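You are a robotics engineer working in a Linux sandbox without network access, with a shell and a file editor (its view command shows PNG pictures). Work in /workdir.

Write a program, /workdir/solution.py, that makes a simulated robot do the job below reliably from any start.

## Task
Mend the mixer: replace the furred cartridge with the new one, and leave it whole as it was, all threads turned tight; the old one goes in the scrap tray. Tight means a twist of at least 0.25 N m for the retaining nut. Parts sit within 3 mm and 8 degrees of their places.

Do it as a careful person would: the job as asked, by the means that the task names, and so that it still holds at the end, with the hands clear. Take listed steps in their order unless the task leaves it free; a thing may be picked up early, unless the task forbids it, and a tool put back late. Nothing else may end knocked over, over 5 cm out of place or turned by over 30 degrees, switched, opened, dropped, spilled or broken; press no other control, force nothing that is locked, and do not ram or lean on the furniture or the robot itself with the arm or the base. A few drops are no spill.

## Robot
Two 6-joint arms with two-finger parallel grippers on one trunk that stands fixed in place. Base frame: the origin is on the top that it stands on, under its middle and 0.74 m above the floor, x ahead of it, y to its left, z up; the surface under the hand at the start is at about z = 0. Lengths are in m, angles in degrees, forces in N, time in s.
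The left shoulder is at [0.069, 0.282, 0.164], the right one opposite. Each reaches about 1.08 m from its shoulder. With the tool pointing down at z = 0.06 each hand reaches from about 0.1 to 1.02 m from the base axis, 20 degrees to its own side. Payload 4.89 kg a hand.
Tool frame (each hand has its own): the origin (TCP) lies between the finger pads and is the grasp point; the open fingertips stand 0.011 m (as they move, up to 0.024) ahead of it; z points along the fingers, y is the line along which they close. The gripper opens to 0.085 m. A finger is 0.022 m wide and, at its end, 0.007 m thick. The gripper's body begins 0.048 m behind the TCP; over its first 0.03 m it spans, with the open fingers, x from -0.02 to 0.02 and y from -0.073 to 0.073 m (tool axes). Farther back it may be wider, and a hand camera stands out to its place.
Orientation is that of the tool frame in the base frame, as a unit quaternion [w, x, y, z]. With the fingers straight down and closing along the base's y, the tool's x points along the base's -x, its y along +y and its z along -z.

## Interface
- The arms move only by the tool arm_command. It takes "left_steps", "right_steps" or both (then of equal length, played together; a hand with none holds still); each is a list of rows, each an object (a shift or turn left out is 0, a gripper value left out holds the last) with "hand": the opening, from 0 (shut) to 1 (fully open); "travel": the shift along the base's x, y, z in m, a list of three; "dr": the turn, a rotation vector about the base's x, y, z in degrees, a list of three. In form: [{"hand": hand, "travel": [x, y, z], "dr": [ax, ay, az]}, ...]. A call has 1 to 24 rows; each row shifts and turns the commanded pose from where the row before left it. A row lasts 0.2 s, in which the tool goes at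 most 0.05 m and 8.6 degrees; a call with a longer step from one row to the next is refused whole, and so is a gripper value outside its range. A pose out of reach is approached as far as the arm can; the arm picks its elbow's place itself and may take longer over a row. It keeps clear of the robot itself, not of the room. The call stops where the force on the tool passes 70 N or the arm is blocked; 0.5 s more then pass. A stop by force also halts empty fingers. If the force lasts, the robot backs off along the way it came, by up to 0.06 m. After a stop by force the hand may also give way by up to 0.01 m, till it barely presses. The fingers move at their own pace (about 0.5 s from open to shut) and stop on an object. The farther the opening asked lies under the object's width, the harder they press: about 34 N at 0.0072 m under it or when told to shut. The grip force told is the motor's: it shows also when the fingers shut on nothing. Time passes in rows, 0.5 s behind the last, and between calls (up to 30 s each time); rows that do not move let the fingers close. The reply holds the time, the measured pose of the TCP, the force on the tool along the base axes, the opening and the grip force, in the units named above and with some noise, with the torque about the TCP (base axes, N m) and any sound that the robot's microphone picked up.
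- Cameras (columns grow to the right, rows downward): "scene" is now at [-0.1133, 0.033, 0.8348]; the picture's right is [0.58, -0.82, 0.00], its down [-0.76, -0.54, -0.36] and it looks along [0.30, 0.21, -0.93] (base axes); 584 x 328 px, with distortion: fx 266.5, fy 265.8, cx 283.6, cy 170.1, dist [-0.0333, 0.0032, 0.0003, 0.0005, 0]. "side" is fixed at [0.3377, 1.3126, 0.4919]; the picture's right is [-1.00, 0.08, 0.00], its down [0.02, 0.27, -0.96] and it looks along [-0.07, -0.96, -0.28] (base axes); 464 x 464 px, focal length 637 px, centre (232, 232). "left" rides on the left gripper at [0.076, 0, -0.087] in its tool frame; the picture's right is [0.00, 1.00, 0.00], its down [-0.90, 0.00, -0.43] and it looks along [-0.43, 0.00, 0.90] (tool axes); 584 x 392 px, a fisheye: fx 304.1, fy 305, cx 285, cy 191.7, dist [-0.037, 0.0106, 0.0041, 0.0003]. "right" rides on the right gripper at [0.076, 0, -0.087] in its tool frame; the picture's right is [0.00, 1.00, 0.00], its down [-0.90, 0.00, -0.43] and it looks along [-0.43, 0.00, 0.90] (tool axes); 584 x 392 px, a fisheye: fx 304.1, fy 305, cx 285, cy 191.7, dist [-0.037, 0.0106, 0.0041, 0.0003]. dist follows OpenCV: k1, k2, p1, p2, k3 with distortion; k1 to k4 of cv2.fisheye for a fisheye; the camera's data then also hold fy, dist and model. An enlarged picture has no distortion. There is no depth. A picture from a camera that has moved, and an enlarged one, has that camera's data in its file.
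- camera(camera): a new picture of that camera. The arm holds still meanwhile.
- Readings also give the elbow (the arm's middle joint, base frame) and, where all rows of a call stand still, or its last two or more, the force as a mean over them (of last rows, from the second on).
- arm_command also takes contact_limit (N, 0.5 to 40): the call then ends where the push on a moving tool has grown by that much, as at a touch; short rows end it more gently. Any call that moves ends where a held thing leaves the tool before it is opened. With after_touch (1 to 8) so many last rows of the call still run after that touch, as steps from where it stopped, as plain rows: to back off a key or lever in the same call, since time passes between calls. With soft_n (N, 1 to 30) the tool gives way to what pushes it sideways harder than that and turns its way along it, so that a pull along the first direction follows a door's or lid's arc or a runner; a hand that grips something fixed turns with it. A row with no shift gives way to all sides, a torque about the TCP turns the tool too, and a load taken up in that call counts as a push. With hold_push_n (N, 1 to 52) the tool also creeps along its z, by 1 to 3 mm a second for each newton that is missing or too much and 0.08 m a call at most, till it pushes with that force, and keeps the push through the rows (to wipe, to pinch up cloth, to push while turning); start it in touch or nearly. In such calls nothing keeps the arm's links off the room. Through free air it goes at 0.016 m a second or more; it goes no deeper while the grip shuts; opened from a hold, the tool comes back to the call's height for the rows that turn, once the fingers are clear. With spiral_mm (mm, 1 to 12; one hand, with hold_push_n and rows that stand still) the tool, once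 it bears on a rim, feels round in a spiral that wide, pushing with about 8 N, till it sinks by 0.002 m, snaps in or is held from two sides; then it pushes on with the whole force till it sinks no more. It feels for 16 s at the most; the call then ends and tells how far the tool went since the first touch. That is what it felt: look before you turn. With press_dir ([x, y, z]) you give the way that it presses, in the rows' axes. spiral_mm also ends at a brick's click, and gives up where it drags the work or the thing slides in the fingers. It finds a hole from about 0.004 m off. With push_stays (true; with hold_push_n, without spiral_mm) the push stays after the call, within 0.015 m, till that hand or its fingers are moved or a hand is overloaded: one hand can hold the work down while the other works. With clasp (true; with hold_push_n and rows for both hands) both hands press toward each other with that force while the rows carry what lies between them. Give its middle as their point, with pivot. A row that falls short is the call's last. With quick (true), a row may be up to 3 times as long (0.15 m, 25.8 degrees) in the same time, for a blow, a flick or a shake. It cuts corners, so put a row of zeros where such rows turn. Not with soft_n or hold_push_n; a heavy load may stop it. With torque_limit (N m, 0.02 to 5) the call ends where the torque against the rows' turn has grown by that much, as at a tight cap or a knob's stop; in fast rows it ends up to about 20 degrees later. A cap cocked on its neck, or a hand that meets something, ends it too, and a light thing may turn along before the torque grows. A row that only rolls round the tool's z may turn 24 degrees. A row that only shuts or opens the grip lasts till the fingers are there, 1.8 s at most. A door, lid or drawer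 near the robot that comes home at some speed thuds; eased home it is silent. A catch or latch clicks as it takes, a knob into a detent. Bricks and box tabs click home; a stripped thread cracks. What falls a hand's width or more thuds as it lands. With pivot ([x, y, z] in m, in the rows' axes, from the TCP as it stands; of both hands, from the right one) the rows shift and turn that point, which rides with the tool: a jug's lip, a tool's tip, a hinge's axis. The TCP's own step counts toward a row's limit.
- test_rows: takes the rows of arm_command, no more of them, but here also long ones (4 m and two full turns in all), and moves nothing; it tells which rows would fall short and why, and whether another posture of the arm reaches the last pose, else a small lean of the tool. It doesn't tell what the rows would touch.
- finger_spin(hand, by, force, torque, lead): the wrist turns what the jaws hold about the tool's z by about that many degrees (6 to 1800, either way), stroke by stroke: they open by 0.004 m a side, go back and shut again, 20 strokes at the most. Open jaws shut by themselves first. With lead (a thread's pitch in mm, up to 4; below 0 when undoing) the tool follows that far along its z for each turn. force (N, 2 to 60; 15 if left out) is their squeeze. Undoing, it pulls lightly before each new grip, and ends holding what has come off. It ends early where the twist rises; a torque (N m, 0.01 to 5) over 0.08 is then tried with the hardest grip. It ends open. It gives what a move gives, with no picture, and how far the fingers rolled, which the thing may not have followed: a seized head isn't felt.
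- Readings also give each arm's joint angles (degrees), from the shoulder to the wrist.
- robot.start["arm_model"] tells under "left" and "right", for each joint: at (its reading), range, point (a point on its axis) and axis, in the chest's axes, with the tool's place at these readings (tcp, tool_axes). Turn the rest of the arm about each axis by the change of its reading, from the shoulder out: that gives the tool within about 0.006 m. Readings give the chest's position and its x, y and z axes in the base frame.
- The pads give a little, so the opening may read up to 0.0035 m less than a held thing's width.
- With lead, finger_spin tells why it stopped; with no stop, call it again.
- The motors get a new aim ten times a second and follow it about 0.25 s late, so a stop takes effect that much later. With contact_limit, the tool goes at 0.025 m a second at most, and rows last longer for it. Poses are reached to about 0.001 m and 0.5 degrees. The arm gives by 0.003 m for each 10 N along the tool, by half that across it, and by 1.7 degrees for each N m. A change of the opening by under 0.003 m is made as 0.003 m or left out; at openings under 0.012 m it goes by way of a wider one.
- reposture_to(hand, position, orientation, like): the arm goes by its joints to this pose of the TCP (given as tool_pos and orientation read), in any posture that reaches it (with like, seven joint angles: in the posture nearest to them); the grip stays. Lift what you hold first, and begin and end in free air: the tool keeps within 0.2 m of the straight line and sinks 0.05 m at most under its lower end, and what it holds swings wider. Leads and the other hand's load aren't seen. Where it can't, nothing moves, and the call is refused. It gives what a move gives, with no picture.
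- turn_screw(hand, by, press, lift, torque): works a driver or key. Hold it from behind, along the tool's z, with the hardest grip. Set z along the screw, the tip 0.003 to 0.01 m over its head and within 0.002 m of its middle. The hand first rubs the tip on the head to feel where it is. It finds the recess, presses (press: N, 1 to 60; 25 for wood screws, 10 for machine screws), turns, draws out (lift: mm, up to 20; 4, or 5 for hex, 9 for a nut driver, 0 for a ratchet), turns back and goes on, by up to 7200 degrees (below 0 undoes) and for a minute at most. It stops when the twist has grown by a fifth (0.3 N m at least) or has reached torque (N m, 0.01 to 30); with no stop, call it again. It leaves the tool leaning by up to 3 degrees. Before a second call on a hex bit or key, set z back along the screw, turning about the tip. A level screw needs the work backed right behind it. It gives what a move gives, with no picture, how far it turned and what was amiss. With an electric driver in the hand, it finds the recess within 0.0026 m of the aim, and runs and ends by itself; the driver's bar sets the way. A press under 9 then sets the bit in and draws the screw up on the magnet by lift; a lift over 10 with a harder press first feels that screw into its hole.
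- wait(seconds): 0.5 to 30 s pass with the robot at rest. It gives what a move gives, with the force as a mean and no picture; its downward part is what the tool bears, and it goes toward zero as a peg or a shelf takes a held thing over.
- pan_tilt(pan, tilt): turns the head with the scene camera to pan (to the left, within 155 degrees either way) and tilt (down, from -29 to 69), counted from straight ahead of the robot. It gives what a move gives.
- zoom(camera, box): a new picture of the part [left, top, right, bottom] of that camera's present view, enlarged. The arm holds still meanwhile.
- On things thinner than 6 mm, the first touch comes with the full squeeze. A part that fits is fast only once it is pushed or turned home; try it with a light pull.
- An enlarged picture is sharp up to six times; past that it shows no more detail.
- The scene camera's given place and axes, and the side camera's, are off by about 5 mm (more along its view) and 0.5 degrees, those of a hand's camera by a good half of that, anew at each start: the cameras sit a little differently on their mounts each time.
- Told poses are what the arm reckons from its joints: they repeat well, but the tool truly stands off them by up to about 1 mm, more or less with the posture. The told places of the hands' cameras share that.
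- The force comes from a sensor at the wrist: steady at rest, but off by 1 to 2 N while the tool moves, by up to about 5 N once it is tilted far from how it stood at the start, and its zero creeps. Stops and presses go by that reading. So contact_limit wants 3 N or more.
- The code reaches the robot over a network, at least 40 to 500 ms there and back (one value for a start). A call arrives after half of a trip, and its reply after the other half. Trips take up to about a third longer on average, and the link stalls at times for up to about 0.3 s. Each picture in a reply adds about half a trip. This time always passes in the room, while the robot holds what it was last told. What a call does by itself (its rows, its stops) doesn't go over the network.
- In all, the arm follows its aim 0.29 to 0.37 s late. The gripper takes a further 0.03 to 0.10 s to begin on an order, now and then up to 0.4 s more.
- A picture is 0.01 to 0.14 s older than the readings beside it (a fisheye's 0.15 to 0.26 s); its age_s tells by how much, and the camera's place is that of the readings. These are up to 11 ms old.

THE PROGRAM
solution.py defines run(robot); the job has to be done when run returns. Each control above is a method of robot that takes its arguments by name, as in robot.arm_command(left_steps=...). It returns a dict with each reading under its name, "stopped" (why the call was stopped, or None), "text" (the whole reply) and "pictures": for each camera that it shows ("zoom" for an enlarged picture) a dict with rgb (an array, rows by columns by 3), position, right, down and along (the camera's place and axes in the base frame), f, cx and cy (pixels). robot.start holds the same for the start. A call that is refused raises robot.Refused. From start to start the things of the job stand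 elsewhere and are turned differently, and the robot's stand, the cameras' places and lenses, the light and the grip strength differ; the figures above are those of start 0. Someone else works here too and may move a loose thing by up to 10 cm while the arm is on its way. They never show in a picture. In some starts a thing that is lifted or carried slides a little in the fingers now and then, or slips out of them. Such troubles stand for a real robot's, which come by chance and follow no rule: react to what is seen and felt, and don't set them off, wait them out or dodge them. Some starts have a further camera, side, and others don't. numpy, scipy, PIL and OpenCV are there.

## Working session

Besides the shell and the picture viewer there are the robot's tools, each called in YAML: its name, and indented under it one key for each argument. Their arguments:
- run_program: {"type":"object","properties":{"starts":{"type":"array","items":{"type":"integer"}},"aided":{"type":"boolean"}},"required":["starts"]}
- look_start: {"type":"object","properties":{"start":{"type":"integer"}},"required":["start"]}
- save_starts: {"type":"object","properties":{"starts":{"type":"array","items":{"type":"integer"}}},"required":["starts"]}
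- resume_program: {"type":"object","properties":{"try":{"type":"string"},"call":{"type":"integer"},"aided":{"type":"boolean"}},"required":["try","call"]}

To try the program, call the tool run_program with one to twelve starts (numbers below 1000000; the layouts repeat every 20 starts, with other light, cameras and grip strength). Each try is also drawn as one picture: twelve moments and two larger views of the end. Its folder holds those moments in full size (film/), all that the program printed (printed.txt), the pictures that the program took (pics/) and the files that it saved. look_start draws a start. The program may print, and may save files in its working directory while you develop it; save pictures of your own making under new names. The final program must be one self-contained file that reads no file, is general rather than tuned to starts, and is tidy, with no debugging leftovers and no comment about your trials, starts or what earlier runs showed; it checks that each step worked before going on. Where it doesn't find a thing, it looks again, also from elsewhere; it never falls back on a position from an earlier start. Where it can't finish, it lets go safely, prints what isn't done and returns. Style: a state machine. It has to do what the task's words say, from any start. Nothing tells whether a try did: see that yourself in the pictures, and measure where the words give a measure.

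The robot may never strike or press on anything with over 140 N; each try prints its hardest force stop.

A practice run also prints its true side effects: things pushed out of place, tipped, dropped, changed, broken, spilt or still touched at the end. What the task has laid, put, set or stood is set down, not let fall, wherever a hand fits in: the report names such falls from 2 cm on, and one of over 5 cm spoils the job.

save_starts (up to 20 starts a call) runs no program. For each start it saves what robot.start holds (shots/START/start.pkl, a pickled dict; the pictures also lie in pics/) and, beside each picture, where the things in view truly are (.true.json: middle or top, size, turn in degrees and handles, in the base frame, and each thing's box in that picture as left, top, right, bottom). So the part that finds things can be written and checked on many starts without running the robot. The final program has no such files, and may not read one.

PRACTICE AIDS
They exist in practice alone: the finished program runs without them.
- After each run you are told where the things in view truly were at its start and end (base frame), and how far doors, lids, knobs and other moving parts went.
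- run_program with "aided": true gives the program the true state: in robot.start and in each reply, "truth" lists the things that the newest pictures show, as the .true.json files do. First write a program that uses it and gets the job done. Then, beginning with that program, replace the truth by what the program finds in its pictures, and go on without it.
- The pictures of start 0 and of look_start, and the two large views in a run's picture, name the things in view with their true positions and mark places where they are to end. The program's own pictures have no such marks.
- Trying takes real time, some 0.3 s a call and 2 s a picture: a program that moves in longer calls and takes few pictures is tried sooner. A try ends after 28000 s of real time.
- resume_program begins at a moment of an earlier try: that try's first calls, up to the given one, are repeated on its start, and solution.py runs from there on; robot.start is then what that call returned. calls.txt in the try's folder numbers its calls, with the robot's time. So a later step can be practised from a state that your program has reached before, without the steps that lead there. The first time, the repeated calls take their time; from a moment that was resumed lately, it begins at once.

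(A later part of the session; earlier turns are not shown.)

run_program:
  starts: [100,101,102,103,104,105]

```text
start 100: the program ran to its end; ended at 449 s after 300 calls; force stops 0; side effects: none; picture: runs/049_start100/film.png
truly, at the start (base frame, m): guest room mixer middle [0.234, 0.125, 0.064], turned -148.0 degrees; new cartridge middle [0.27, 0.379, 0.038], turned -87.0 degrees; dome cover middle [0.246, 0.104, 0.131], turned -148.0 degrees; tap lever middle [0.229, 0.133, 0.167], turned -148.0 degrees; scrap top [0.308, -0.1, 0.004], turned -106.0 degrees; mixer leaflet middle [0.474, 0.396, 0.133], turned -90.0 degrees; plant bay light switch middle [0.46, -0.455, 0.344], turned to 18.0 degrees (shut 0.0, open 18.0); spares tray middle [0.271, 0.379, 0.006], turned -87.0 degrees
truly, at the end (base frame, m): guest room mixer middle [0.234, 0.123, 0.064], turned -149.0 degrees; new cartridge middle [0.246, 0.104, 0.133], turned -149.0 degrees; dome cover middle [0.246, 0.102, 0.131], turned -149.0 degrees; tap lever middle [0.229, 0.131, 0.167], turned -149.0 degrees; furred cartridge middle [0.307, -0.099, 0.038], turned -90.0 degrees; scrap top [0.308, -0.1, 0.004], turned -106.0 degrees; scrap tray middle [0.308, -0.1, 0.015], turned -106.0 degrees; plant bay light switch middle [0.46, -0.455, 0.344], turned to 18.0 degrees (shut 0.0, open 18.0); tape carton middle [0.26, -0.36, 0.021], turned -79.0 degrees
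truly, parts that move: plant bay light switch turns from 0 (shut) to 18 (open) degrees: 18 at the start, 18 to 18 on the way, 18 at the end
Trouble: the nut has slipped from the fingers
The mixer is mended.

start 101: the program ran to its end; ended at 416 s after 289 calls; force stops 0; side effects: none; picture: runs/049_start101/film.png
truly, at the start (base frame, m): guest room mixer middle [0.233, 0.008, 0.064], turned -94.0 degrees; new cartridge middle [0.205, 0.232, 0.038], turned -98.0 degrees; dome cover middle [0.257, 0.007, 0.131], turned -94.0 degrees; tap lever middle [0.223, 0.009, 0.167], turned -94.0 degrees; scrap top [0.25, -0.311, 0.004], turned -85.0 degrees; plant bay light switch middle [0.41, -0.555, 0.344], turned to 18.0 degrees (shut 0.0, open 18.0); mixer leaflet middle [0.497, 0.277, 0.133], turned -90.0 degrees; scrap tray middle [0.25, -0.311, 0.015], turned -85.0 degrees; tape carton middle [0.21, -0.46, 0.021], turned -79.0 degrees
truly, at the end (base frame, m): guest room mixer middle [0.232, 0.008, 0.064], turned -96.0 degrees; new cartridge middle [0.255, 0.005, 0.133], turned -95.0 degrees; dome cover middle [0.256, 0.005, 0.131], turned -96.0 degrees; tap lever middle [0.222, 0.009, 0.167], turned -96.0 degrees; furred cartridge middle [0.266, -0.31, 0.038], turned -90.0 degrees; scrap top [0.25, -0.311, 0.004], turned -85.0 degrees; plant bay light switch middle [0.41, -0.555, 0.344], turned to 18.0 degrees (shut 0.0, open 18.0); scrap tray middle [0.25, -0.311, 0.015], turned -85.0 degrees; tape carton middle [0.21, -0.46, 0.021], turned -79.0 degrees; shampoo miniature middle [-0.05, -0.36, 0.009], turned -91.0 degrees
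truly, parts that move: plant bay light switch turns from 0 (shut) to 18 (open) degrees: 18 at the start, 18 to 18 on the way, 18 at the end; teal welcome box back wall turns from 90 (shut) to 0 (open) degrees: -0 at the start, -0 to -0 on the way, -0 at the end; teal welcome box lid turns from 90 (shut) to 0 (open) degrees: -0 at the start, -0 to -0 on the way, -0 at the end; teal welcome box front wall turns from 90 (shut) to 0 (open) degrees: -0 at the start, -0 to -0 on the way, -0 at the end; teal welcome box wall top turns from 90 (shut) to 0 (open) degrees: 0 at the start, 0 to 0 on the way, 0 at the end; teal welcome box inner wall turns from 90 (shut) to 0 (open) degrees: 0 at the start, 0 to 0 on the way, 0 at the end; teal welcome box lid flap turns from 90 (shut) to 0 (open) degrees: -0 at the start, -0 to -0 on the way, -0 at the end; teal welcome box left front ear turns from 90 (shut) to 0 (open) degrees: 0 at the start, 0 to 0 on the way, 0 at the end
The mixer is mended.

start 102: the program ran to its end; ended at 414 s after 281 calls; force stops 0; side effects: none; picture: runs/049_start102/film.png
truly, at the start (base frame, m): guest room mixer middle [0.23, 0.138, 0.064], turned -102.0 degrees; new cartridge middle [0.26, 0.36, 0.038], turned -55.0 degrees; dome cover middle [0.253, 0.133, 0.131], turned -102.0 degrees; tap lever middle [0.22, 0.141, 0.167], turned -102.0 degrees; scrap top [0.321, -0.116, 0.004], turned -107.0 degrees; mixer leaflet middle [0.585, 0.418, 0.133], turned -92.0 degrees; plant bay light switch middle [0.46, -0.455, 0.344], turned to 18.0 degrees (shut 0.0, open 18.0); scrap tray middle [0.321, -0.116, 0.015], turned -107.0 degrees
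truly, at the end (base frame, m): guest room mixer middle [0.23, 0.137, 0.064], turned -103.0 degrees; new cartridge middle [0.252, 0.132, 0.133], turned -103.0 degrees; dome cover middle [0.253, 0.132, 0.131], turned -103.0 degrees; tap lever middle [0.22, 0.139, 0.167], turned -102.0 degrees; furred cartridge middle [0.317, -0.117, 0.038], turned -90.0 degrees; scrap top [0.321, -0.116, 0.004], turned -107.0 degrees; scrap tray middle [0.321, -0.116, 0.015], turned -107.0 degrees; plant bay light switch middle [0.46, -0.455, 0.344], turned to 18.0 degrees (shut 0.0, open 18.0); tape carton middle [0.26, -0.36, 0.021], turned -79.0 degrees
truly, parts that move: plant bay light switch turns from 0 (shut) to 18 (open) degrees: 18 at the start, 18 to 18 on the way, 18 at the end
The mixer is mended.

start 103: the program ran to its end; ended at 505 s after 290 calls; force stops 0; side effects: none; picture: runs/049_start103/film.png
truly, at the start (base frame, m): guest room mixer middle [0.187, 0.075, 0.064], turned -146.0 degrees; new cartridge middle [0.313, 0.3, 0.038], turned -94.0 degrees; dome cover middle [0.201, 0.055, 0.131], turned -146.0 degrees; tap lever middle [0.182, 0.083, 0.167], turned -146.0 degrees; scrap top [0.32, -0.199, 0.004], turned -115.0 degrees; plant bay light switch middle [0.46, -0.455, 0.344], turned to 18.0 degrees (shut 0.0, open 18.0); mixer leaflet middle [0.601, 0.358, 0.133], turned -90.0 degrees; scrap tray middle [0.32, -0.199, 0.015], turned -115.0 degrees; tape carton middle [0.26, -0.36, 0.021], turned -79.0 degrees
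truly, at the end (base frame, m): guest room mixer middle [0.187, 0.074, 0.064], turned -147.0 degrees; new cartridge middle [0.2, 0.055, 0.133], turned -147.0 degrees; dome cover middle [0.201, 0.054, 0.131], turned -147.0 degrees; tap lever middle [0.182, 0.082, 0.167], turned -146.0 degrees; furred cartridge middle [0.318, -0.2, 0.038], turned -90.0 degrees; scrap top [0.32, -0.199, 0.004], turned -115.0 degrees; plant bay light switch middle [0.46, -0.455, 0.344], turned to 18.0 degrees (shut 0.0, open 18.0); scrap tray middle [0.32, -0.199, 0.015], turned -115.0 degrees; tape carton middle [0.26, -0.36, 0.021], turned -79.0 degrees
truly, parts that move: plant bay light switch turns from 0 (shut) to 18 (open) degrees: 18 at the start, 18 to 18 on the way, 18 at the end; teal welcome box back wall turns from 90 (shut) to 0 (open) degrees: -0 at the start, -0 to -0 on the way, -0 at the end; teal welcome box lid turns from 90 (shut) to 0 (open) degrees: -0 at the start, -0 to -0 on the way, -0 at the end; teal welcome box front wall turns from 90 (shut) to 0 (open) degrees: -0 at the start, -0 to -0 on the way, -0 at the end; teal welcome box wall top turns from 90 (shut) to 0 (open) degrees: 0 at the start, 0 to 0 on the way, 0 at the end; teal welcome box inner wall turns from 90 (shut) to 0 (open) degrees: 0 at the start, 0 to 0 on the way, 0 at the end; teal welcome box lid flap turns from 90 (shut) to 0 (open) degrees: -0 at the start, -0 to -0 on the way, -0 at the end; teal welcome box left side turns from 90 (shut) to 0 (open) degrees: 0 at the start, 0 to 0 on the way, 0 at the end
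Trouble: the lever is not where it was
The mixer is mended.

start 104: the program ran to its end; ended at 472 s after 278 calls; force stops 0; side effects: none; picture: runs/049_start104/film.png
truly, at the start (base frame, m): guest room mixer middle [0.256, 0.053, 0.064], turned -76.0 degrees; new cartridge middle [0.302, 0.371, 0.038], turned -82.0 degrees; dome cover middle [0.279, 0.058, 0.131], turned -76.0 degrees; tap lever middle [0.246, 0.05, 0.167], turned -76.0 degrees; scrap top [0.326, -0.187, 0.004], turned -108.0 degrees; mixer leaflet middle [0.588, 0.357, 0.133], turned -92.0 degrees; plant bay light switch middle [0.46, -0.455, 0.344], turned to 18.0 degrees (shut 0.0, open 18.0)
truly, at the end (base frame, m): guest room mixer middle [0.256, 0.052, 0.064], turned -76.0 degrees; new cartridge middle [0.279, 0.058, 0.133], turned -76.0 degrees; dome cover middle [0.279, 0.058, 0.131], turned -75.0 degrees; tap lever middle [0.246, 0.05, 0.167], turned -76.0 degrees; furred cartridge middle [0.326, -0.187, 0.038], turned -90.0 degrees; scrap top [0.326, -0.187, 0.004], turned -108.0 degrees; plant bay light switch middle [0.46, -0.455, 0.344], turned to 18.0 degrees (shut 0.0, open 18.0); scrap tray middle [0.326, -0.187, 0.015], turned -108.0 degrees; tape carton middle [0.26, -0.36, 0.021], turned -79.0 degrees
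truly, parts that move: plant bay light switch turns from 0 (shut) to 18 (open) degrees: 18 at the start, 18 to 18 on the way, 18 at the end
The mixer is mended.

start 105: the program ran to its end; ended at 467 s after 284 calls; force stops 0; side effects: none; picture: runs/049_start105/film.png
truly, at the start (base frame, m): guest room mixer middle [0.199, 0.091, 0.064], turned -82.0 degrees; new cartridge middle [0.308, 0.402, 0.038], turned -122.0 degrees; dome cover middle [0.223, 0.095, 0.131], turned -82.0 degrees; tap lever middle [0.189, 0.09, 0.167], turned -82.0 degrees; scrap top [0.297, -0.192, 0.004], turned -97.0 degrees; plant bay light switch middle [0.46, -0.455, 0.344], turned to 18.0 degrees (shut 0.0, open 18.0); mixer leaflet middle [0.557, 0.447, 0.133], turned -95.0 degrees; scrap tray middle [0.297, -0.192, 0.015], turned -97.0 degrees
truly, at the end (base frame, m): guest room mixer middle [0.199, 0.091, 0.064], turned -83.0 degrees; new cartridge middle [0.221, 0.093, 0.133], turned -84.0 degrees; dome cover middle [0.223, 0.094, 0.131], turned -83.0 degrees; tap lever middle [0.189, 0.09, 0.167], turned -83.0 degrees; furred cartridge middle [0.295, -0.192, 0.038], turned -90.0 degrees; scrap top [0.297, -0.192, 0.004], turned -97.0 degrees; scrap tray middle [0.297, -0.192, 0.015], turned -97.0 degrees; plant bay light switch middle [0.46, -0.455, 0.344], turned to 18.0 degrees (shut 0.0, open 18.0); tape carton middle [0.26, -0.36, 0.021], turned -79.0 degrees; shampoo miniature middle [0.0, -0.26, 0.009], turned -91.0 degrees
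truly, parts that move: plant bay light switch turns from 0 (shut) to 18 (open) degrees: 18 at the start, 18 to 18 on the way, 18 at the end; teal welcome box back wall turns from 90 (shut) to 0 (open) degrees: -0 at the start, -0 to -0 on the way, -0 at the end; teal welcome box front wall turns from 90 (shut) to 0 (open) degrees: -0 at the start, -0 to -0 on the way, -0 at the end; teal welcome box wall top turns from 90 (shut) to 0 (open) degrees: 0 at the start, 0 to 0 on the way, 0 at the end; teal welcome box lid turns from 90 (shut) to 0 (open) degrees: -0 at the start, -0 to -0 on the way, -0 at the end; teal welcome box inner wall turns from 90 (shut) to 0 (open) degrees: 0 at the start, 0 to 0 on the way, 0 at the end; teal welcome box lid flap turns from 90 (shut) to 0 (open) degrees: -0 at the start, -0 to -0 on the way, -0 at the end; teal welcome box left side turns from 90 (shut) to 0 (open) degrees: 0 at the start, 0 to 0 on the way, 0 at the end
The mixer is mended.
```

```bash
cd /workdir && cp solution.py dev/fallback_049.py
```

```text
(no output)
```

run_program:
  starts: [106,107,108,109,110,111]

```text
start 106: the program ran to its end; ended at 560 s after 332 calls; force stops 0; side effects: none; picture: runs/050_start106/film.png
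truly, at the start (base frame, m): guest room mixer middle [0.224, -0.001, 0.064], turned -122.0 degrees; new cartridge middle [0.256, 0.309, 0.038], turned -72.0 degrees; dome cover middle [0.244, -0.014, 0.131], turned -122.0 degrees; tap lever middle [0.216, 0.004, 0.167], turned -122.0 degrees; scrap top [0.363, -0.214, 0.004], turned -113.0 degrees; plant bay light switch middle [0.46, -0.505, 0.344], turned to 18.0 degrees (shut 0.0, open 18.0); scrap tray middle [0.363, -0.214, 0.015], turned -113.0 degrees; tape carton middle [0.26, -0.41, 0.021], turned -79.0 degrees
truly, at the end (base frame, m): guest room mixer middle [0.224, -0.003, 0.064], turned -123.0 degrees; new cartridge middle [0.243, -0.015, 0.133], turned -123.0 degrees; dome cover middle [0.244, -0.016, 0.131], turned 57.0 degrees; tap lever middle [0.216, 0.003, 0.167], turned -124.0 degrees; furred cartridge middle [0.363, -0.216, 0.038], turned -90.0 degrees; scrap top [0.363, -0.214, 0.004], turned -113.0 degrees; scrap tray middle [0.363, -0.214, 0.015], turned -113.0 degrees; plant bay light switch middle [0.46, -0.505, 0.344], turned to 18.0 degrees (shut 0.0, open 18.0); tape carton middle [0.26, -0.41, 0.021], turned -79.0 degrees
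truly, parts that move: plant bay light switch turns from 0 (shut) to 18 (open) degrees: 18 at the start, 18 to 18 on the way, 18 at the end; teal welcome box lid turns from 90 (shut) to 0 (open) degrees: -0 at the start, -0 to -0 on the way, -0 at the end; teal welcome box front wall turns from 90 (shut) to 0 (open) degrees: -0 at the start, -0 to -0 on the way, -0 at the end; teal welcome box back wall turns from 90 (shut) to 0 (open) degrees: -0 at the start, -0 to -0 on the way, -0 at the end; teal welcome box wall top turns from 90 (shut) to 0 (open) degrees: 0 at the start, 0 to 0 on the way, 0 at the end; teal welcome box inner wall turns from 90 (shut) to 0 (open) degrees: 0 at the start, 0 to 0 on the way, 0 at the end
Trouble: the nut has slipped from the fingers
Trouble: the nut does not go on
Trouble: the dome is not where it was
The mixer is mended.

start 107: the program ran to its end; ended at 442 s after 281 calls; force stops 0; side effects: none; picture: runs/050_start107/film.png
truly, at the start (base frame, m): guest room mixer middle [0.223, 0.057, 0.064], turned -95.0 degrees; new cartridge middle [0.281, 0.402, 0.038], turned -75.0 degrees; dome cover middle [0.247, 0.055, 0.131], turned -95.0 degrees; tap lever middle [0.214, 0.058, 0.167], turned -95.0 degrees; scrap top [0.309, -0.146, 0.004], turned -56.0 degrees; plant bay light switch middle [0.46, -0.455, 0.344], turned to 18.0 degrees (shut 0.0, open 18.0); mixer leaflet middle [0.557, 0.447, 0.133], turned -94.0 degrees; scrap tray middle [0.309, -0.146, 0.015], turned -56.0 degrees; tape carton middle [0.26, -0.36, 0.021], turned -79.0 degrees
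truly, at the end (base frame, m): guest room mixer middle [0.223, 0.057, 0.064], turned -98.0 degrees; new cartridge middle [0.245, 0.054, 0.133], turned -98.0 degrees; dome cover middle [0.247, 0.054, 0.131], turned -98.0 degrees; tap lever middle [0.213, 0.058, 0.167], turned -98.0 degrees; furred cartridge middle [0.306, -0.148, 0.038], turned -89.0 degrees; scrap top [0.309, -0.146, 0.004], turned -56.0 degrees; scrap tray middle [0.309, -0.146, 0.015], turned -56.0 degrees; plant bay light switch middle [0.46, -0.455, 0.344], turned to 18.0 degrees (shut 0.0, open 18.0); tape carton middle [0.26, -0.36, 0.021], turned -79.0 degrees
truly, parts that move: plant bay light switch turns from 0 (shut) to 18 (open) degrees: 18 at the start, 18 to 18 on the way, 18 at the end
The mixer is mended.

start 108: the program ran to its end; ended at 681 s after 353 calls; force stops 0; side effects: none; picture: runs/050_start108/film.png
truly, at the start (base frame, m): guest room mixer middle [0.194, 0.119, 0.064], turned -63.0 degrees; new cartridge middle [0.269, 0.339, 0.038], turned -75.0 degrees; dome cover middle [0.215, 0.13, 0.131], turned -63.0 degrees; tap lever middle [0.185, 0.115, 0.167], turned -63.0 degrees; scrap top [0.251, -0.15, 0.004], turned -90.0 degrees; mixer leaflet middle [0.53, 0.336, 0.133], turned -92.0 degrees
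truly, at the end (base frame, m): guest room mixer middle [0.194, 0.119, 0.064], turned -63.0 degrees; new cartridge middle [0.214, 0.129, 0.133], turned -64.0 degrees; dome cover middle [0.215, 0.13, 0.131], turned -64.0 degrees; tap lever middle [0.185, 0.115, 0.167], turned -64.0 degrees; furred cartridge middle [0.247, -0.151, 0.038], turned -90.0 degrees; scrap top [0.251, -0.15, 0.004], turned -90.0 degrees; scrap tray middle [0.251, -0.15, 0.015], turned -90.0 degrees; plant bay light switch middle [0.41, -0.505, 0.344], turned to 18.0 degrees (shut 0.0, open 18.0); tape carton middle [0.21, -0.41, 0.021], turned -79.0 degrees
truly, parts that move: plant bay light switch turns from 0 (shut) to 18 (open) degrees: 18 at the start, 18 to 18 on the way, 18 at the end
Trouble: the nut has slipped from the fingers
Trouble: the fingers met something on their way to the nut
Trouble: the lever is not where it was
The mixer is mended.

start 109: the program ran to its end; ended at 503 s after 286 calls; force stops 0; side effects: none; picture: runs/050_start109/film.png
truly, at the start (base frame, m): guest room mixer middle [0.198, 0.141, 0.064], turned -109.0 degrees; new cartridge middle [0.278, 0.386, 0.038], turned -114.0 degrees; dome cover middle [0.221, 0.133, 0.131], turned -109.0 degrees; tap lever middle [0.189, 0.144, 0.167], turned -109.0 degrees; scrap top [0.305, -0.125, 0.004], turned -122.0 degrees; mixer leaflet middle [0.554, 0.389, 0.133], turned -89.0 degrees; scrap tray middle [0.305, -0.125, 0.015], turned -122.0 degrees
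truly, at the end (base frame, m): guest room mixer middle [0.198, 0.139, 0.064], turned -110.0 degrees; new cartridge middle [0.22, 0.131, 0.133], turned -110.0 degrees; dome cover middle [0.221, 0.13, 0.131], turned -110.0 degrees; tap lever middle [0.189, 0.142, 0.167], turned -110.0 degrees; furred cartridge middle [0.302, -0.124, 0.038], turned -90.0 degrees; scrap top [0.305, -0.125, 0.004], turned -122.0 degrees; scrap tray middle [0.305, -0.125, 0.015], turned -122.0 degrees; plant bay light switch middle [0.46, -0.455, 0.344], turned to 18.0 degrees (shut 0.0, open 18.0); tape carton middle [0.26, -0.36, 0.021], turned -79.0 degrees
truly, parts that move: plant bay light switch turns from 0 (shut) to 18 (open) degrees: 18 at the start, 18 to 18 on the way, 18 at the end
The mixer is mended.

start 110: the program ran to its end; ended at 476 s after 279 calls; force stops 0; side effects: none; picture: runs/050_start110/film.png
truly, at the start (base frame, m): guest room mixer middle [0.187, 0.034, 0.064], turned -62.0 degrees; new cartridge middle [0.235, 0.283, 0.038], turned -88.0 degrees; dome cover middle [0.208, 0.045, 0.131], turned -62.0 degrees; tap lever middle [0.179, 0.029, 0.167], turned -62.0 degrees; scrap top [0.279, -0.214, 0.004], turned -74.0 degrees; plant bay light switch middle [0.41, -0.505, 0.344], turned to 18.0 degrees (shut 0.0, open 18.0); mixer leaflet middle [0.435, 0.408, 0.133], turned -89.0 degrees
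truly, at the end (base frame, m): guest room mixer middle [0.187, 0.033, 0.064], turned -62.0 degrees; new cartridge middle [0.208, 0.045, 0.133], turned -62.0 degrees; dome cover middle [0.208, 0.045, 0.131], turned -62.0 degrees; tap lever middle [0.179, 0.029, 0.167], turned -62.0 degrees; furred cartridge middle [0.279, -0.216, 0.038], turned -90.0 degrees; scrap top [0.279, -0.214, 0.004], turned -74.0 degrees; scrap tray middle [0.279, -0.214, 0.015], turned -74.0 degrees; plant bay light switch middle [0.41, -0.505, 0.344], turned to 18.0 degrees (shut 0.0, open 18.0); tape carton middle [0.21, -0.41, 0.021], turned -79.0 degrees
truly, parts that move: plant bay light switch turns from 0 (shut) to 18 (open) degrees: 18 at the start, 18 to 18 on the way, 18 at the end
The mixer is mended.

start 111: the program ran to its end; ended at 661 s after 346 calls; force stops 0; side effects: none; picture: runs/050_start111/film.png
truly, at the start (base frame, m): guest room mixer middle [0.22, 0.069, 0.064], turned -122.0 degrees; new cartridge middle [0.275, 0.292, 0.038], turned -97.0 degrees; dome cover middle [0.24, 0.056, 0.131], turned -122.0 degrees; tap lever middle [0.211, 0.074, 0.167], turned -122.0 degrees; scrap top [0.372, -0.158, 0.004], turned -101.0 degrees; plant bay light switch middle [0.46, -0.455, 0.344], turned to 18.0 degrees (shut 0.0, open 18.0); mixer leaflet middle [0.522, 0.439, 0.133], turned -78.0 degrees; scrap tray middle [0.372, -0.158, 0.015], turned -101.0 degrees; spares tray middle [0.276, 0.292, 0.006], turned -97.0 degrees
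truly, at the end (base frame, m): guest room mixer middle [0.219, 0.068, 0.064], turned -123.0 degrees; new cartridge middle [0.239, 0.056, 0.133], turned -122.0 degrees; dome cover middle [0.24, 0.055, 0.131], turned -122.0 degrees; tap lever middle [0.211, 0.074, 0.167], turned -123.0 degrees; furred cartridge middle [0.369, -0.161, 0.038], turned -90.0 degrees; scrap top [0.372, -0.158, 0.004], turned -101.0 degrees; scrap tray middle [0.372, -0.158, 0.015], turned -101.0 degrees; plant bay light switch middle [0.46, -0.455, 0.344], turned to 18.0 degrees (shut 0.0, open 18.0); tape carton middle [0.26, -0.36, 0.021], turned -79.0 degrees
truly, parts that move: plant bay light switch turns from 0 (shut) to 18 (open) degrees: 18 at the start, 18 to 18 on the way, 18 at the end
Trouble: the lever has slipped from the fingers
The mixer is mended.
```

```bash
cd /workdir && cmp solution.py dev/fallback_049.py && echo same && wc solution.py && ls runs | tail -20 && grep -n "open(\|imwrite\|pickle\|truth" solution.py | head
```

```text
same
 1598  9404 77329 solution.py
045_start19
045_start7
046_start1
046_start12
046_start9
047_start1
048_start1
048_start12
049_start100
049_start101
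049_start102
049_start103
049_start104
049_start105
050_start106
050_start107
050_start108
050_start109
050_start110
050_start111
```

View /workdir/runs/050_start106/film.png

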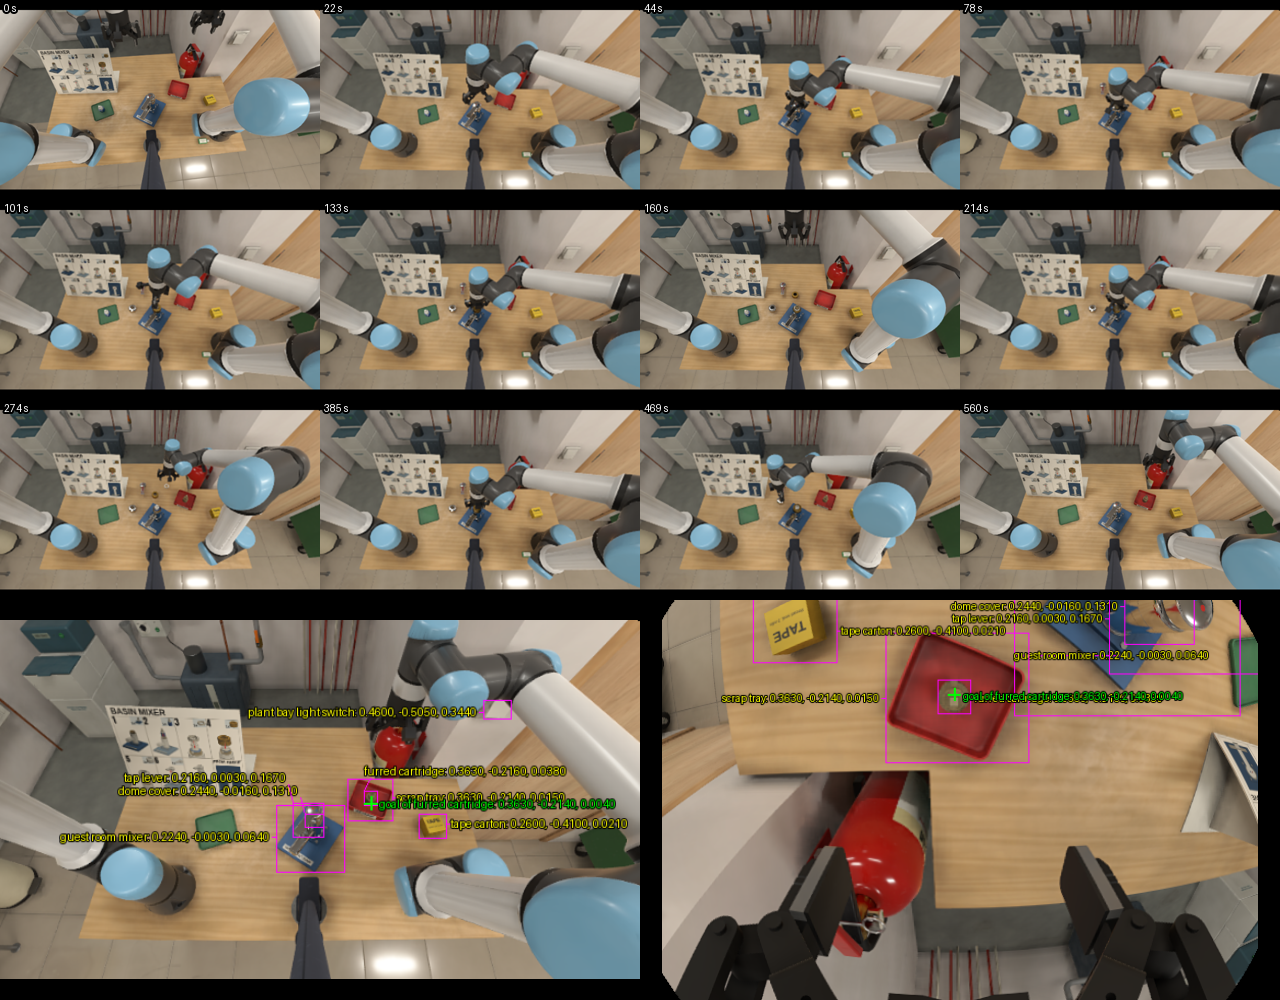

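run_program:
  starts: [112,113,114,115,116,117,118,119]

```text
start 112: the program ran to its end; ended at 422 s after 292 calls; force stops 0; side effects: none; picture: runs/051_start112/film.png
truly, at the start (base frame, m): guest room mixer middle [0.241, 0.05, 0.064], turned -53.0 degrees; new cartridge middle [0.267, 0.355, 0.038], turned -122.0 degrees; dome cover middle [0.26, 0.064, 0.131], turned -53.0 degrees; tap lever middle [0.233, 0.044, 0.167], turned -53.0 degrees; scrap top [0.332, -0.163, 0.004], turned -86.0 degrees; plant bay light switch middle [0.46, -0.455, 0.344], turned to 18.0 degrees (shut 0.0, open 18.0); scrap tray middle [0.332, -0.163, 0.015], turned -86.0 degrees; mixer leaflet middle [0.483, 0.428, 0.133], turned -88.0 degrees; tape carton middle [0.26, -0.36, 0.021], turned -79.0 degrees
truly, at the end (base frame, m): guest room mixer middle [0.241, 0.05, 0.064], turned -54.0 degrees; new cartridge middle [0.259, 0.064, 0.133], turned -55.0 degrees; dome cover middle [0.26, 0.064, 0.131], turned -54.0 degrees; tap lever middle [0.233, 0.044, 0.167], turned -54.0 degrees; furred cartridge middle [0.33, -0.163, 0.038], turned -90.0 degrees; scrap top [0.332, -0.163, 0.004], turned -86.0 degrees; scrap tray middle [0.332, -0.163, 0.015], turned -86.0 degrees; plant bay light switch middle [0.46, -0.455, 0.344], turned to 18.0 degrees (shut 0.0, open 18.0); tape carton middle [0.26, -0.36, 0.021], turned -79.0 degrees
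truly, parts that move: plant bay light switch turns from 0 (shut) to 18 (open) degrees: 18 at the start, 18 to 18 on the way, 18 at the end
Trouble: the lever is not where it was
The mixer is mended.

start 113: the program ran to its end; ended at 496 s after 301 calls; force stops 0; side effects: none; picture: runs/051_start113/film.png
truly, at the start (base frame, m): guest room mixer middle [0.212, 0.081, 0.064], turned -71.0 degrees; new cartridge middle [0.313, 0.37, 0.038], turned -117.0 degrees; dome cover middle [0.235, 0.089, 0.131], turned -71.0 degrees; tap lever middle [0.203, 0.078, 0.167], turned -71.0 degrees; scrap top [0.306, -0.173, 0.004], turned -91.0 degrees; plant bay light switch middle [0.46, -0.455, 0.344], turned to 18.0 degrees (shut 0.0, open 18.0); mixer leaflet middle [0.527, 0.449, 0.133], turned -94.0 degrees; scrap tray middle [0.306, -0.173, 0.015], turned -91.0 degrees
truly, at the end (base frame, m): guest room mixer middle [0.212, 0.08, 0.064], turned -72.0 degrees; new cartridge middle [0.234, 0.087, 0.133], turned -72.0 degrees; dome cover middle [0.235, 0.088, 0.131], turned -72.0 degrees; tap lever middle [0.203, 0.077, 0.167], turned -72.0 degrees; furred cartridge middle [0.302, -0.176, 0.038], turned -90.0 degrees; scrap top [0.306, -0.173, 0.004], turned -91.0 degrees; scrap tray middle [0.306, -0.173, 0.015], turned -91.0 degrees; plant bay light switch middle [0.46, -0.455, 0.344], turned to 18.0 degrees (shut 0.0, open 18.0); tape carton middle [0.26, -0.36, 0.021], turned -79.0 degrees; shampoo miniature middle [0.0, -0.26, 0.009], turned -91.0 degrees
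truly, parts that move: plant bay light switch turns from 0 (shut) to 18 (open) degrees: 18 at the start, 18 to 18 on the way, 18 at the end; teal welcome box front wall turns from 90 (shut) to 0 (open) degrees: -0 at the start, -0 to -0 on the way, -0 at the end; teal welcome box wall top turns from 90 (shut) to 0 (open) degrees: 0 at the start, 0 to 0 on the way, 0 at the end; teal welcome box back wall turns from 90 (shut) to 0 (open) degrees: -0 at the start, -0 to -0 on the way, -0 at the end; teal welcome box inner wall turns from 90 (shut) to 0 (open) degrees: 0 at the start, 0 to 0 on the way, 0 at the end; teal welcome box lid turns from 90 (shut) to 0 (open) degrees: -0 at the start, -0 to -0 on the way, -0 at the end; teal welcome box lid flap turns from 90 (shut) to 0 (open) degrees: -0 at the start, -0 to -0 on the way, -0 at the end; teal welcome box left side turns from 90 (shut) to 0 (open) degrees: 0 at the start, 0 to 0 on the way, 0 at the end
Trouble: the fingers have missed the nut
The mixer is mended.

start 114: the program ran to its end; ended at 613 s after 324 calls; force stops 0; side effects: none; picture: runs/051_start114/film.png
truly, at the start (base frame, m): guest room mixer middle [0.243, 0.064, 0.064], turned -73.0 degrees; new cartridge middle [0.27, 0.292, 0.038], turned -104.0 degrees; dome cover middle [0.266, 0.071, 0.131], turned -73.0 degrees; tap lever middle [0.233, 0.061, 0.167], turned -73.0 degrees; scrap top [0.347, -0.141, 0.004], turned -111.0 degrees; plant bay light switch middle [0.46, -0.455, 0.344], turned to 18.0 degrees (shut 0.0, open 18.0); mixer leaflet middle [0.52, 0.464, 0.133], turned -92.0 degrees; scrap tray middle [0.347, -0.141, 0.015], turned -111.0 degrees
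truly, at the end (base frame, m): guest room mixer middle [0.243, 0.064, 0.064], turned -73.0 degrees; new cartridge middle [0.265, 0.07, 0.133], turned -73.0 degrees; thrust ring middle [0.265, 0.071, 0.133], turned -73.0 degrees; retaining nut middle [0.52, -0.092, 0.011], turned 180.0 degrees; dome cover middle [0.496, 0.132, 0.016], turned -99.0 degrees; tap lever middle [0.487, 0.021, 0.016], turned -90.0 degrees; furred cartridge middle [0.346, -0.139, 0.038], turned -90.0 degrees; scrap top [0.347, -0.141, 0.004], turned -111.0 degrees; scrap tray middle [0.347, -0.141, 0.015], turned -111.0 degrees; plant bay light switch middle [0.46, -0.455, 0.344], turned to 18.0 degrees (shut 0.0, open 18.0); fire extinguisher middle [0.599, -0.291, -0.03], turned -180.0 degrees; tape carton middle [0.26, -0.36, 0.021], turned -79.0 degrees
truly, parts that move: plant bay light switch turns from 0 (shut) to 18 (open) degrees: 18 at the start, 18 to 18 on the way, 18 at the end
Trouble: the nut has slipped from the fingers
Trouble: the nut lay too close to something to be taken
Trouble: the nut is not where it was
Trouble: the fingers met something on their way to the nut
Trouble: the fingers met something on their way to the nut
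Trouble: the fingers met something on their way to the nut
Trouble: the fingers met something on their way to the nut
Trouble: the fingers met something on their way to the nut
Not done: put the nut on, put the dome on, put the lever on

start 115: the program ran to its end; ended at 521 s after 331 calls; force stops 0; side effects: none; picture: runs/051_start115/film.png
truly, at the start (base frame, m): guest room mixer middle [0.209, -0.031, 0.064], turned -85.0 degrees; new cartridge middle [0.275, 0.291, 0.038], turned -90.0 degrees; dome cover middle [0.233, -0.029, 0.131], turned -85.0 degrees; tap lever middle [0.199, -0.032, 0.167], turned -85.0 degrees; scrap top [0.295, -0.247, 0.004], turned -63.0 degrees; plant bay light switch middle [0.41, -0.555, 0.344], turned to 18.0 degrees (shut 0.0, open 18.0)
truly, at the end (base frame, m): guest room mixer middle [0.209, -0.032, 0.064], turned -85.0 degrees; new cartridge middle [0.232, -0.03, 0.133], turned -85.0 degrees; dome cover middle [0.233, -0.03, 0.131], turned -86.0 degrees; tap lever middle [0.199, -0.033, 0.167], turned -86.0 degrees; furred cartridge middle [0.295, -0.248, 0.038], turned -90.0 degrees; scrap top [0.295, -0.247, 0.004], turned -63.0 degrees; scrap tray middle [0.295, -0.247, 0.015], turned -63.0 degrees; plant bay light switch middle [0.41, -0.555, 0.344], turned to 18.0 degrees (shut 0.0, open 18.0); tape carton middle [0.21, -0.46, 0.021], turned -79.0 degrees
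truly, parts that move: plant bay light switch turns from 0 (shut) to 18 (open) degrees: 18 at the start, 18 to 18 on the way, 18 at the end
Trouble: the new cartridge does not go on
Trouble: the lever has slipped from the fingers
The mixer is mended.

start 116: the program ran to its end; ended at 483 s after 311 calls; force stops 0; side effects: none; picture: runs/051_start116/film.png
truly, at the start (base frame, m): guest room mixer middle [0.198, 0.057, 0.064], turned -21.0 degrees; new cartridge middle [0.322, 0.308, 0.038], turned -91.0 degrees; dome cover middle [0.207, 0.079, 0.131], turned -21.0 degrees; tap lever middle [0.195, 0.047, 0.167], turned -21.0 degrees; scrap top [0.307, -0.173, 0.004], turned -108.0 degrees; plant bay light switch middle [0.46, -0.455, 0.344], turned to 18.0 degrees (shut 0.0, open 18.0); scrap tray middle [0.307, -0.173, 0.015], turned -108.0 degrees; mixer leaflet middle [0.539, 0.403, 0.133], turned -79.0 degrees; tape carton middle [0.26, -0.36, 0.021], turned -79.0 degrees
truly, at the end (base frame, m): guest room mixer middle [0.199, 0.056, 0.064], turned -21.0 degrees; new cartridge middle [0.207, 0.078, 0.133], turned -20.0 degrees; dome cover middle [0.207, 0.079, 0.131], turned -21.0 degrees; tap lever middle [0.196, 0.048, 0.167], turned -21.0 degrees; furred cartridge middle [0.306, -0.171, 0.038], turned -90.0 degrees; scrap top [0.307, -0.173, 0.004], turned -108.0 degrees; scrap tray middle [0.307, -0.173, 0.015], turned -108.0 degrees; plant bay light switch middle [0.46, -0.455, 0.344], turned to 18.0 degrees (shut 0.0, open 18.0); tape carton middle [0.26, -0.36, 0.021], turned -79.0 degrees
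truly, parts that move: plant bay light switch turns from 0 (shut) to 18 (open) degrees: 18 at the start, 18 to 18 on the way, 18 at the end
Trouble: the ring does not go on
The mixer is mended.

start 117: the program ran to its end; ended at 464 s after 302 calls; force stops 0; side effects: none; picture: runs/051_start117/film.png
truly, at the start (base frame, m): guest room mixer middle [0.21, 0.057, 0.064], turned -88.0 degrees; new cartridge middle [0.299, 0.36, 0.038], turned -106.0 degrees; dome cover middle [0.234, 0.057, 0.131], turned -88.0 degrees; tap lever middle [0.2, 0.056, 0.167], turned -88.0 degrees; scrap top [0.362, -0.216, 0.004], turned -67.0 degrees; plant bay light switch middle [0.46, -0.505, 0.344], turned to 18.0 degrees (shut 0.0, open 18.0); mixer leaflet middle [0.542, 0.403, 0.133], turned -84.0 degrees; scrap tray middle [0.362, -0.216, 0.015], turned -67.0 degrees
truly, at the end (base frame, m): guest room mixer middle [0.21, 0.056, 0.064], turned -89.0 degrees; new cartridge middle [0.232, 0.056, 0.133], turned -89.0 degrees; dome cover middle [0.234, 0.056, 0.131], turned -89.0 degrees; tap lever middle [0.2, 0.055, 0.167], turned -89.0 degrees; furred cartridge middle [0.359, -0.216, 0.038], turned -89.0 degrees; scrap top [0.362, -0.216, 0.004], turned -67.0 degrees; scrap tray middle [0.362, -0.216, 0.015], turned -67.0 degrees; plant bay light switch middle [0.46, -0.505, 0.344], turned to 18.0 degrees (shut 0.0, open 18.0); tape carton middle [0.26, -0.41, 0.021], turned -79.0 degrees
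truly, parts that move: plant bay light switch turns from 0 (shut) to 18 (open) degrees: 18 at the start, 18 to 18 on the way, 18 at the end
Trouble: the nut has slipped from the fingers
The mixer is mended.

start 118: the program ran to its end; ended at 495 s after 302 calls; force stops 0; side effects: none; picture: runs/051_start118/film.png
truly, at the start (base frame, m): guest room mixer middle [0.237, 0.133, 0.064], turned -105.0 degrees; new cartridge middle [0.273, 0.375, 0.038], turned -98.0 degrees; dome cover middle [0.26, 0.127, 0.131], turned -105.0 degrees; tap lever middle [0.227, 0.136, 0.167], turned -105.0 degrees; scrap top [0.295, -0.106, 0.004], turned -57.0 degrees; mixer leaflet middle [0.512, 0.373, 0.133], turned -97.0 degrees; spares tray middle [0.274, 0.374, 0.006], turned -98.0 degrees; scrap tray middle [0.295, -0.106, 0.015], turned -57.0 degrees
truly, at the end (base frame, m): guest room mixer middle [0.237, 0.132, 0.064], turned -106.0 degrees; new cartridge middle [0.259, 0.126, 0.133], turned -105.0 degrees; dome cover middle [0.26, 0.126, 0.131], turned -105.0 degrees; tap lever middle [0.227, 0.135, 0.167], turned -106.0 degrees; furred cartridge middle [0.294, -0.107, 0.038], turned -90.0 degrees; scrap top [0.295, -0.106, 0.004], turned -57.0 degrees; scrap tray middle [0.295, -0.106, 0.015], turned -57.0 degrees; plant bay light switch middle [0.46, -0.455, 0.344], turned to 18.0 degrees (shut 0.0, open 18.0); tape carton middle [0.26, -0.36, 0.021], turned -79.0 degrees
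truly, parts that move: plant bay light switch turns from 0 (shut) to 18 (open) degrees: 18 at the start, 18 to 18 on the way, 18 at the end
Trouble: the nut has slipped from the fingers
The mixer is mended.

start 119: the program ran to its end; ended at 579 s after 305 calls; force stops 0; side effects: none; picture: runs/051_start119/film.png
truly, at the start (base frame, m): guest room mixer middle [0.204, 0.204, 0.064], turned -89.0 degrees; new cartridge middle [0.317, 0.392, 0.038], turned -104.0 degrees; dome cover middle [0.228, 0.205, 0.131], turned -89.0 degrees; tap lever middle [0.195, 0.204, 0.167], turned -89.0 degrees; scrap top [0.306, -0.184, 0.004], turned -66.0 degrees; spares tray middle [0.318, 0.392, 0.006], turned -104.0 degrees; scrap tray middle [0.306, -0.184, 0.015], turned -66.0 degrees; mixer leaflet middle [0.524, 0.397, 0.133], turned -85.0 degrees
truly, at the end (base frame, m): guest room mixer middle [0.203, 0.206, 0.064], turned -94.0 degrees; new cartridge middle [0.226, 0.205, 0.133], turned -94.0 degrees; dome cover middle [0.227, 0.204, 0.131], turned 85.0 degrees; tap lever middle [0.193, 0.206, 0.167], turned -94.0 degrees; furred cartridge middle [0.301, -0.184, 0.038], turned -90.0 degrees; scrap top [0.306, -0.184, 0.004], turned -66.0 degrees; scrap tray middle [0.306, -0.184, 0.015], turned -66.0 degrees; plant bay light switch middle [0.46, -0.455, 0.344], turned to 18.0 degrees (shut 0.0, open 18.0); tape carton middle [0.26, -0.36, 0.021], turned -79.0 degrees; shampoo miniature middle [0.0, -0.26, 0.009], turned -91.0 degrees
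truly, parts that move: plant bay light switch turns from 0 (shut) to 18 (open) degrees: 18 at the start, 18 to 18 on the way, 18 at the end
Trouble: the fingers have missed the dome
The mixer is mended.
```

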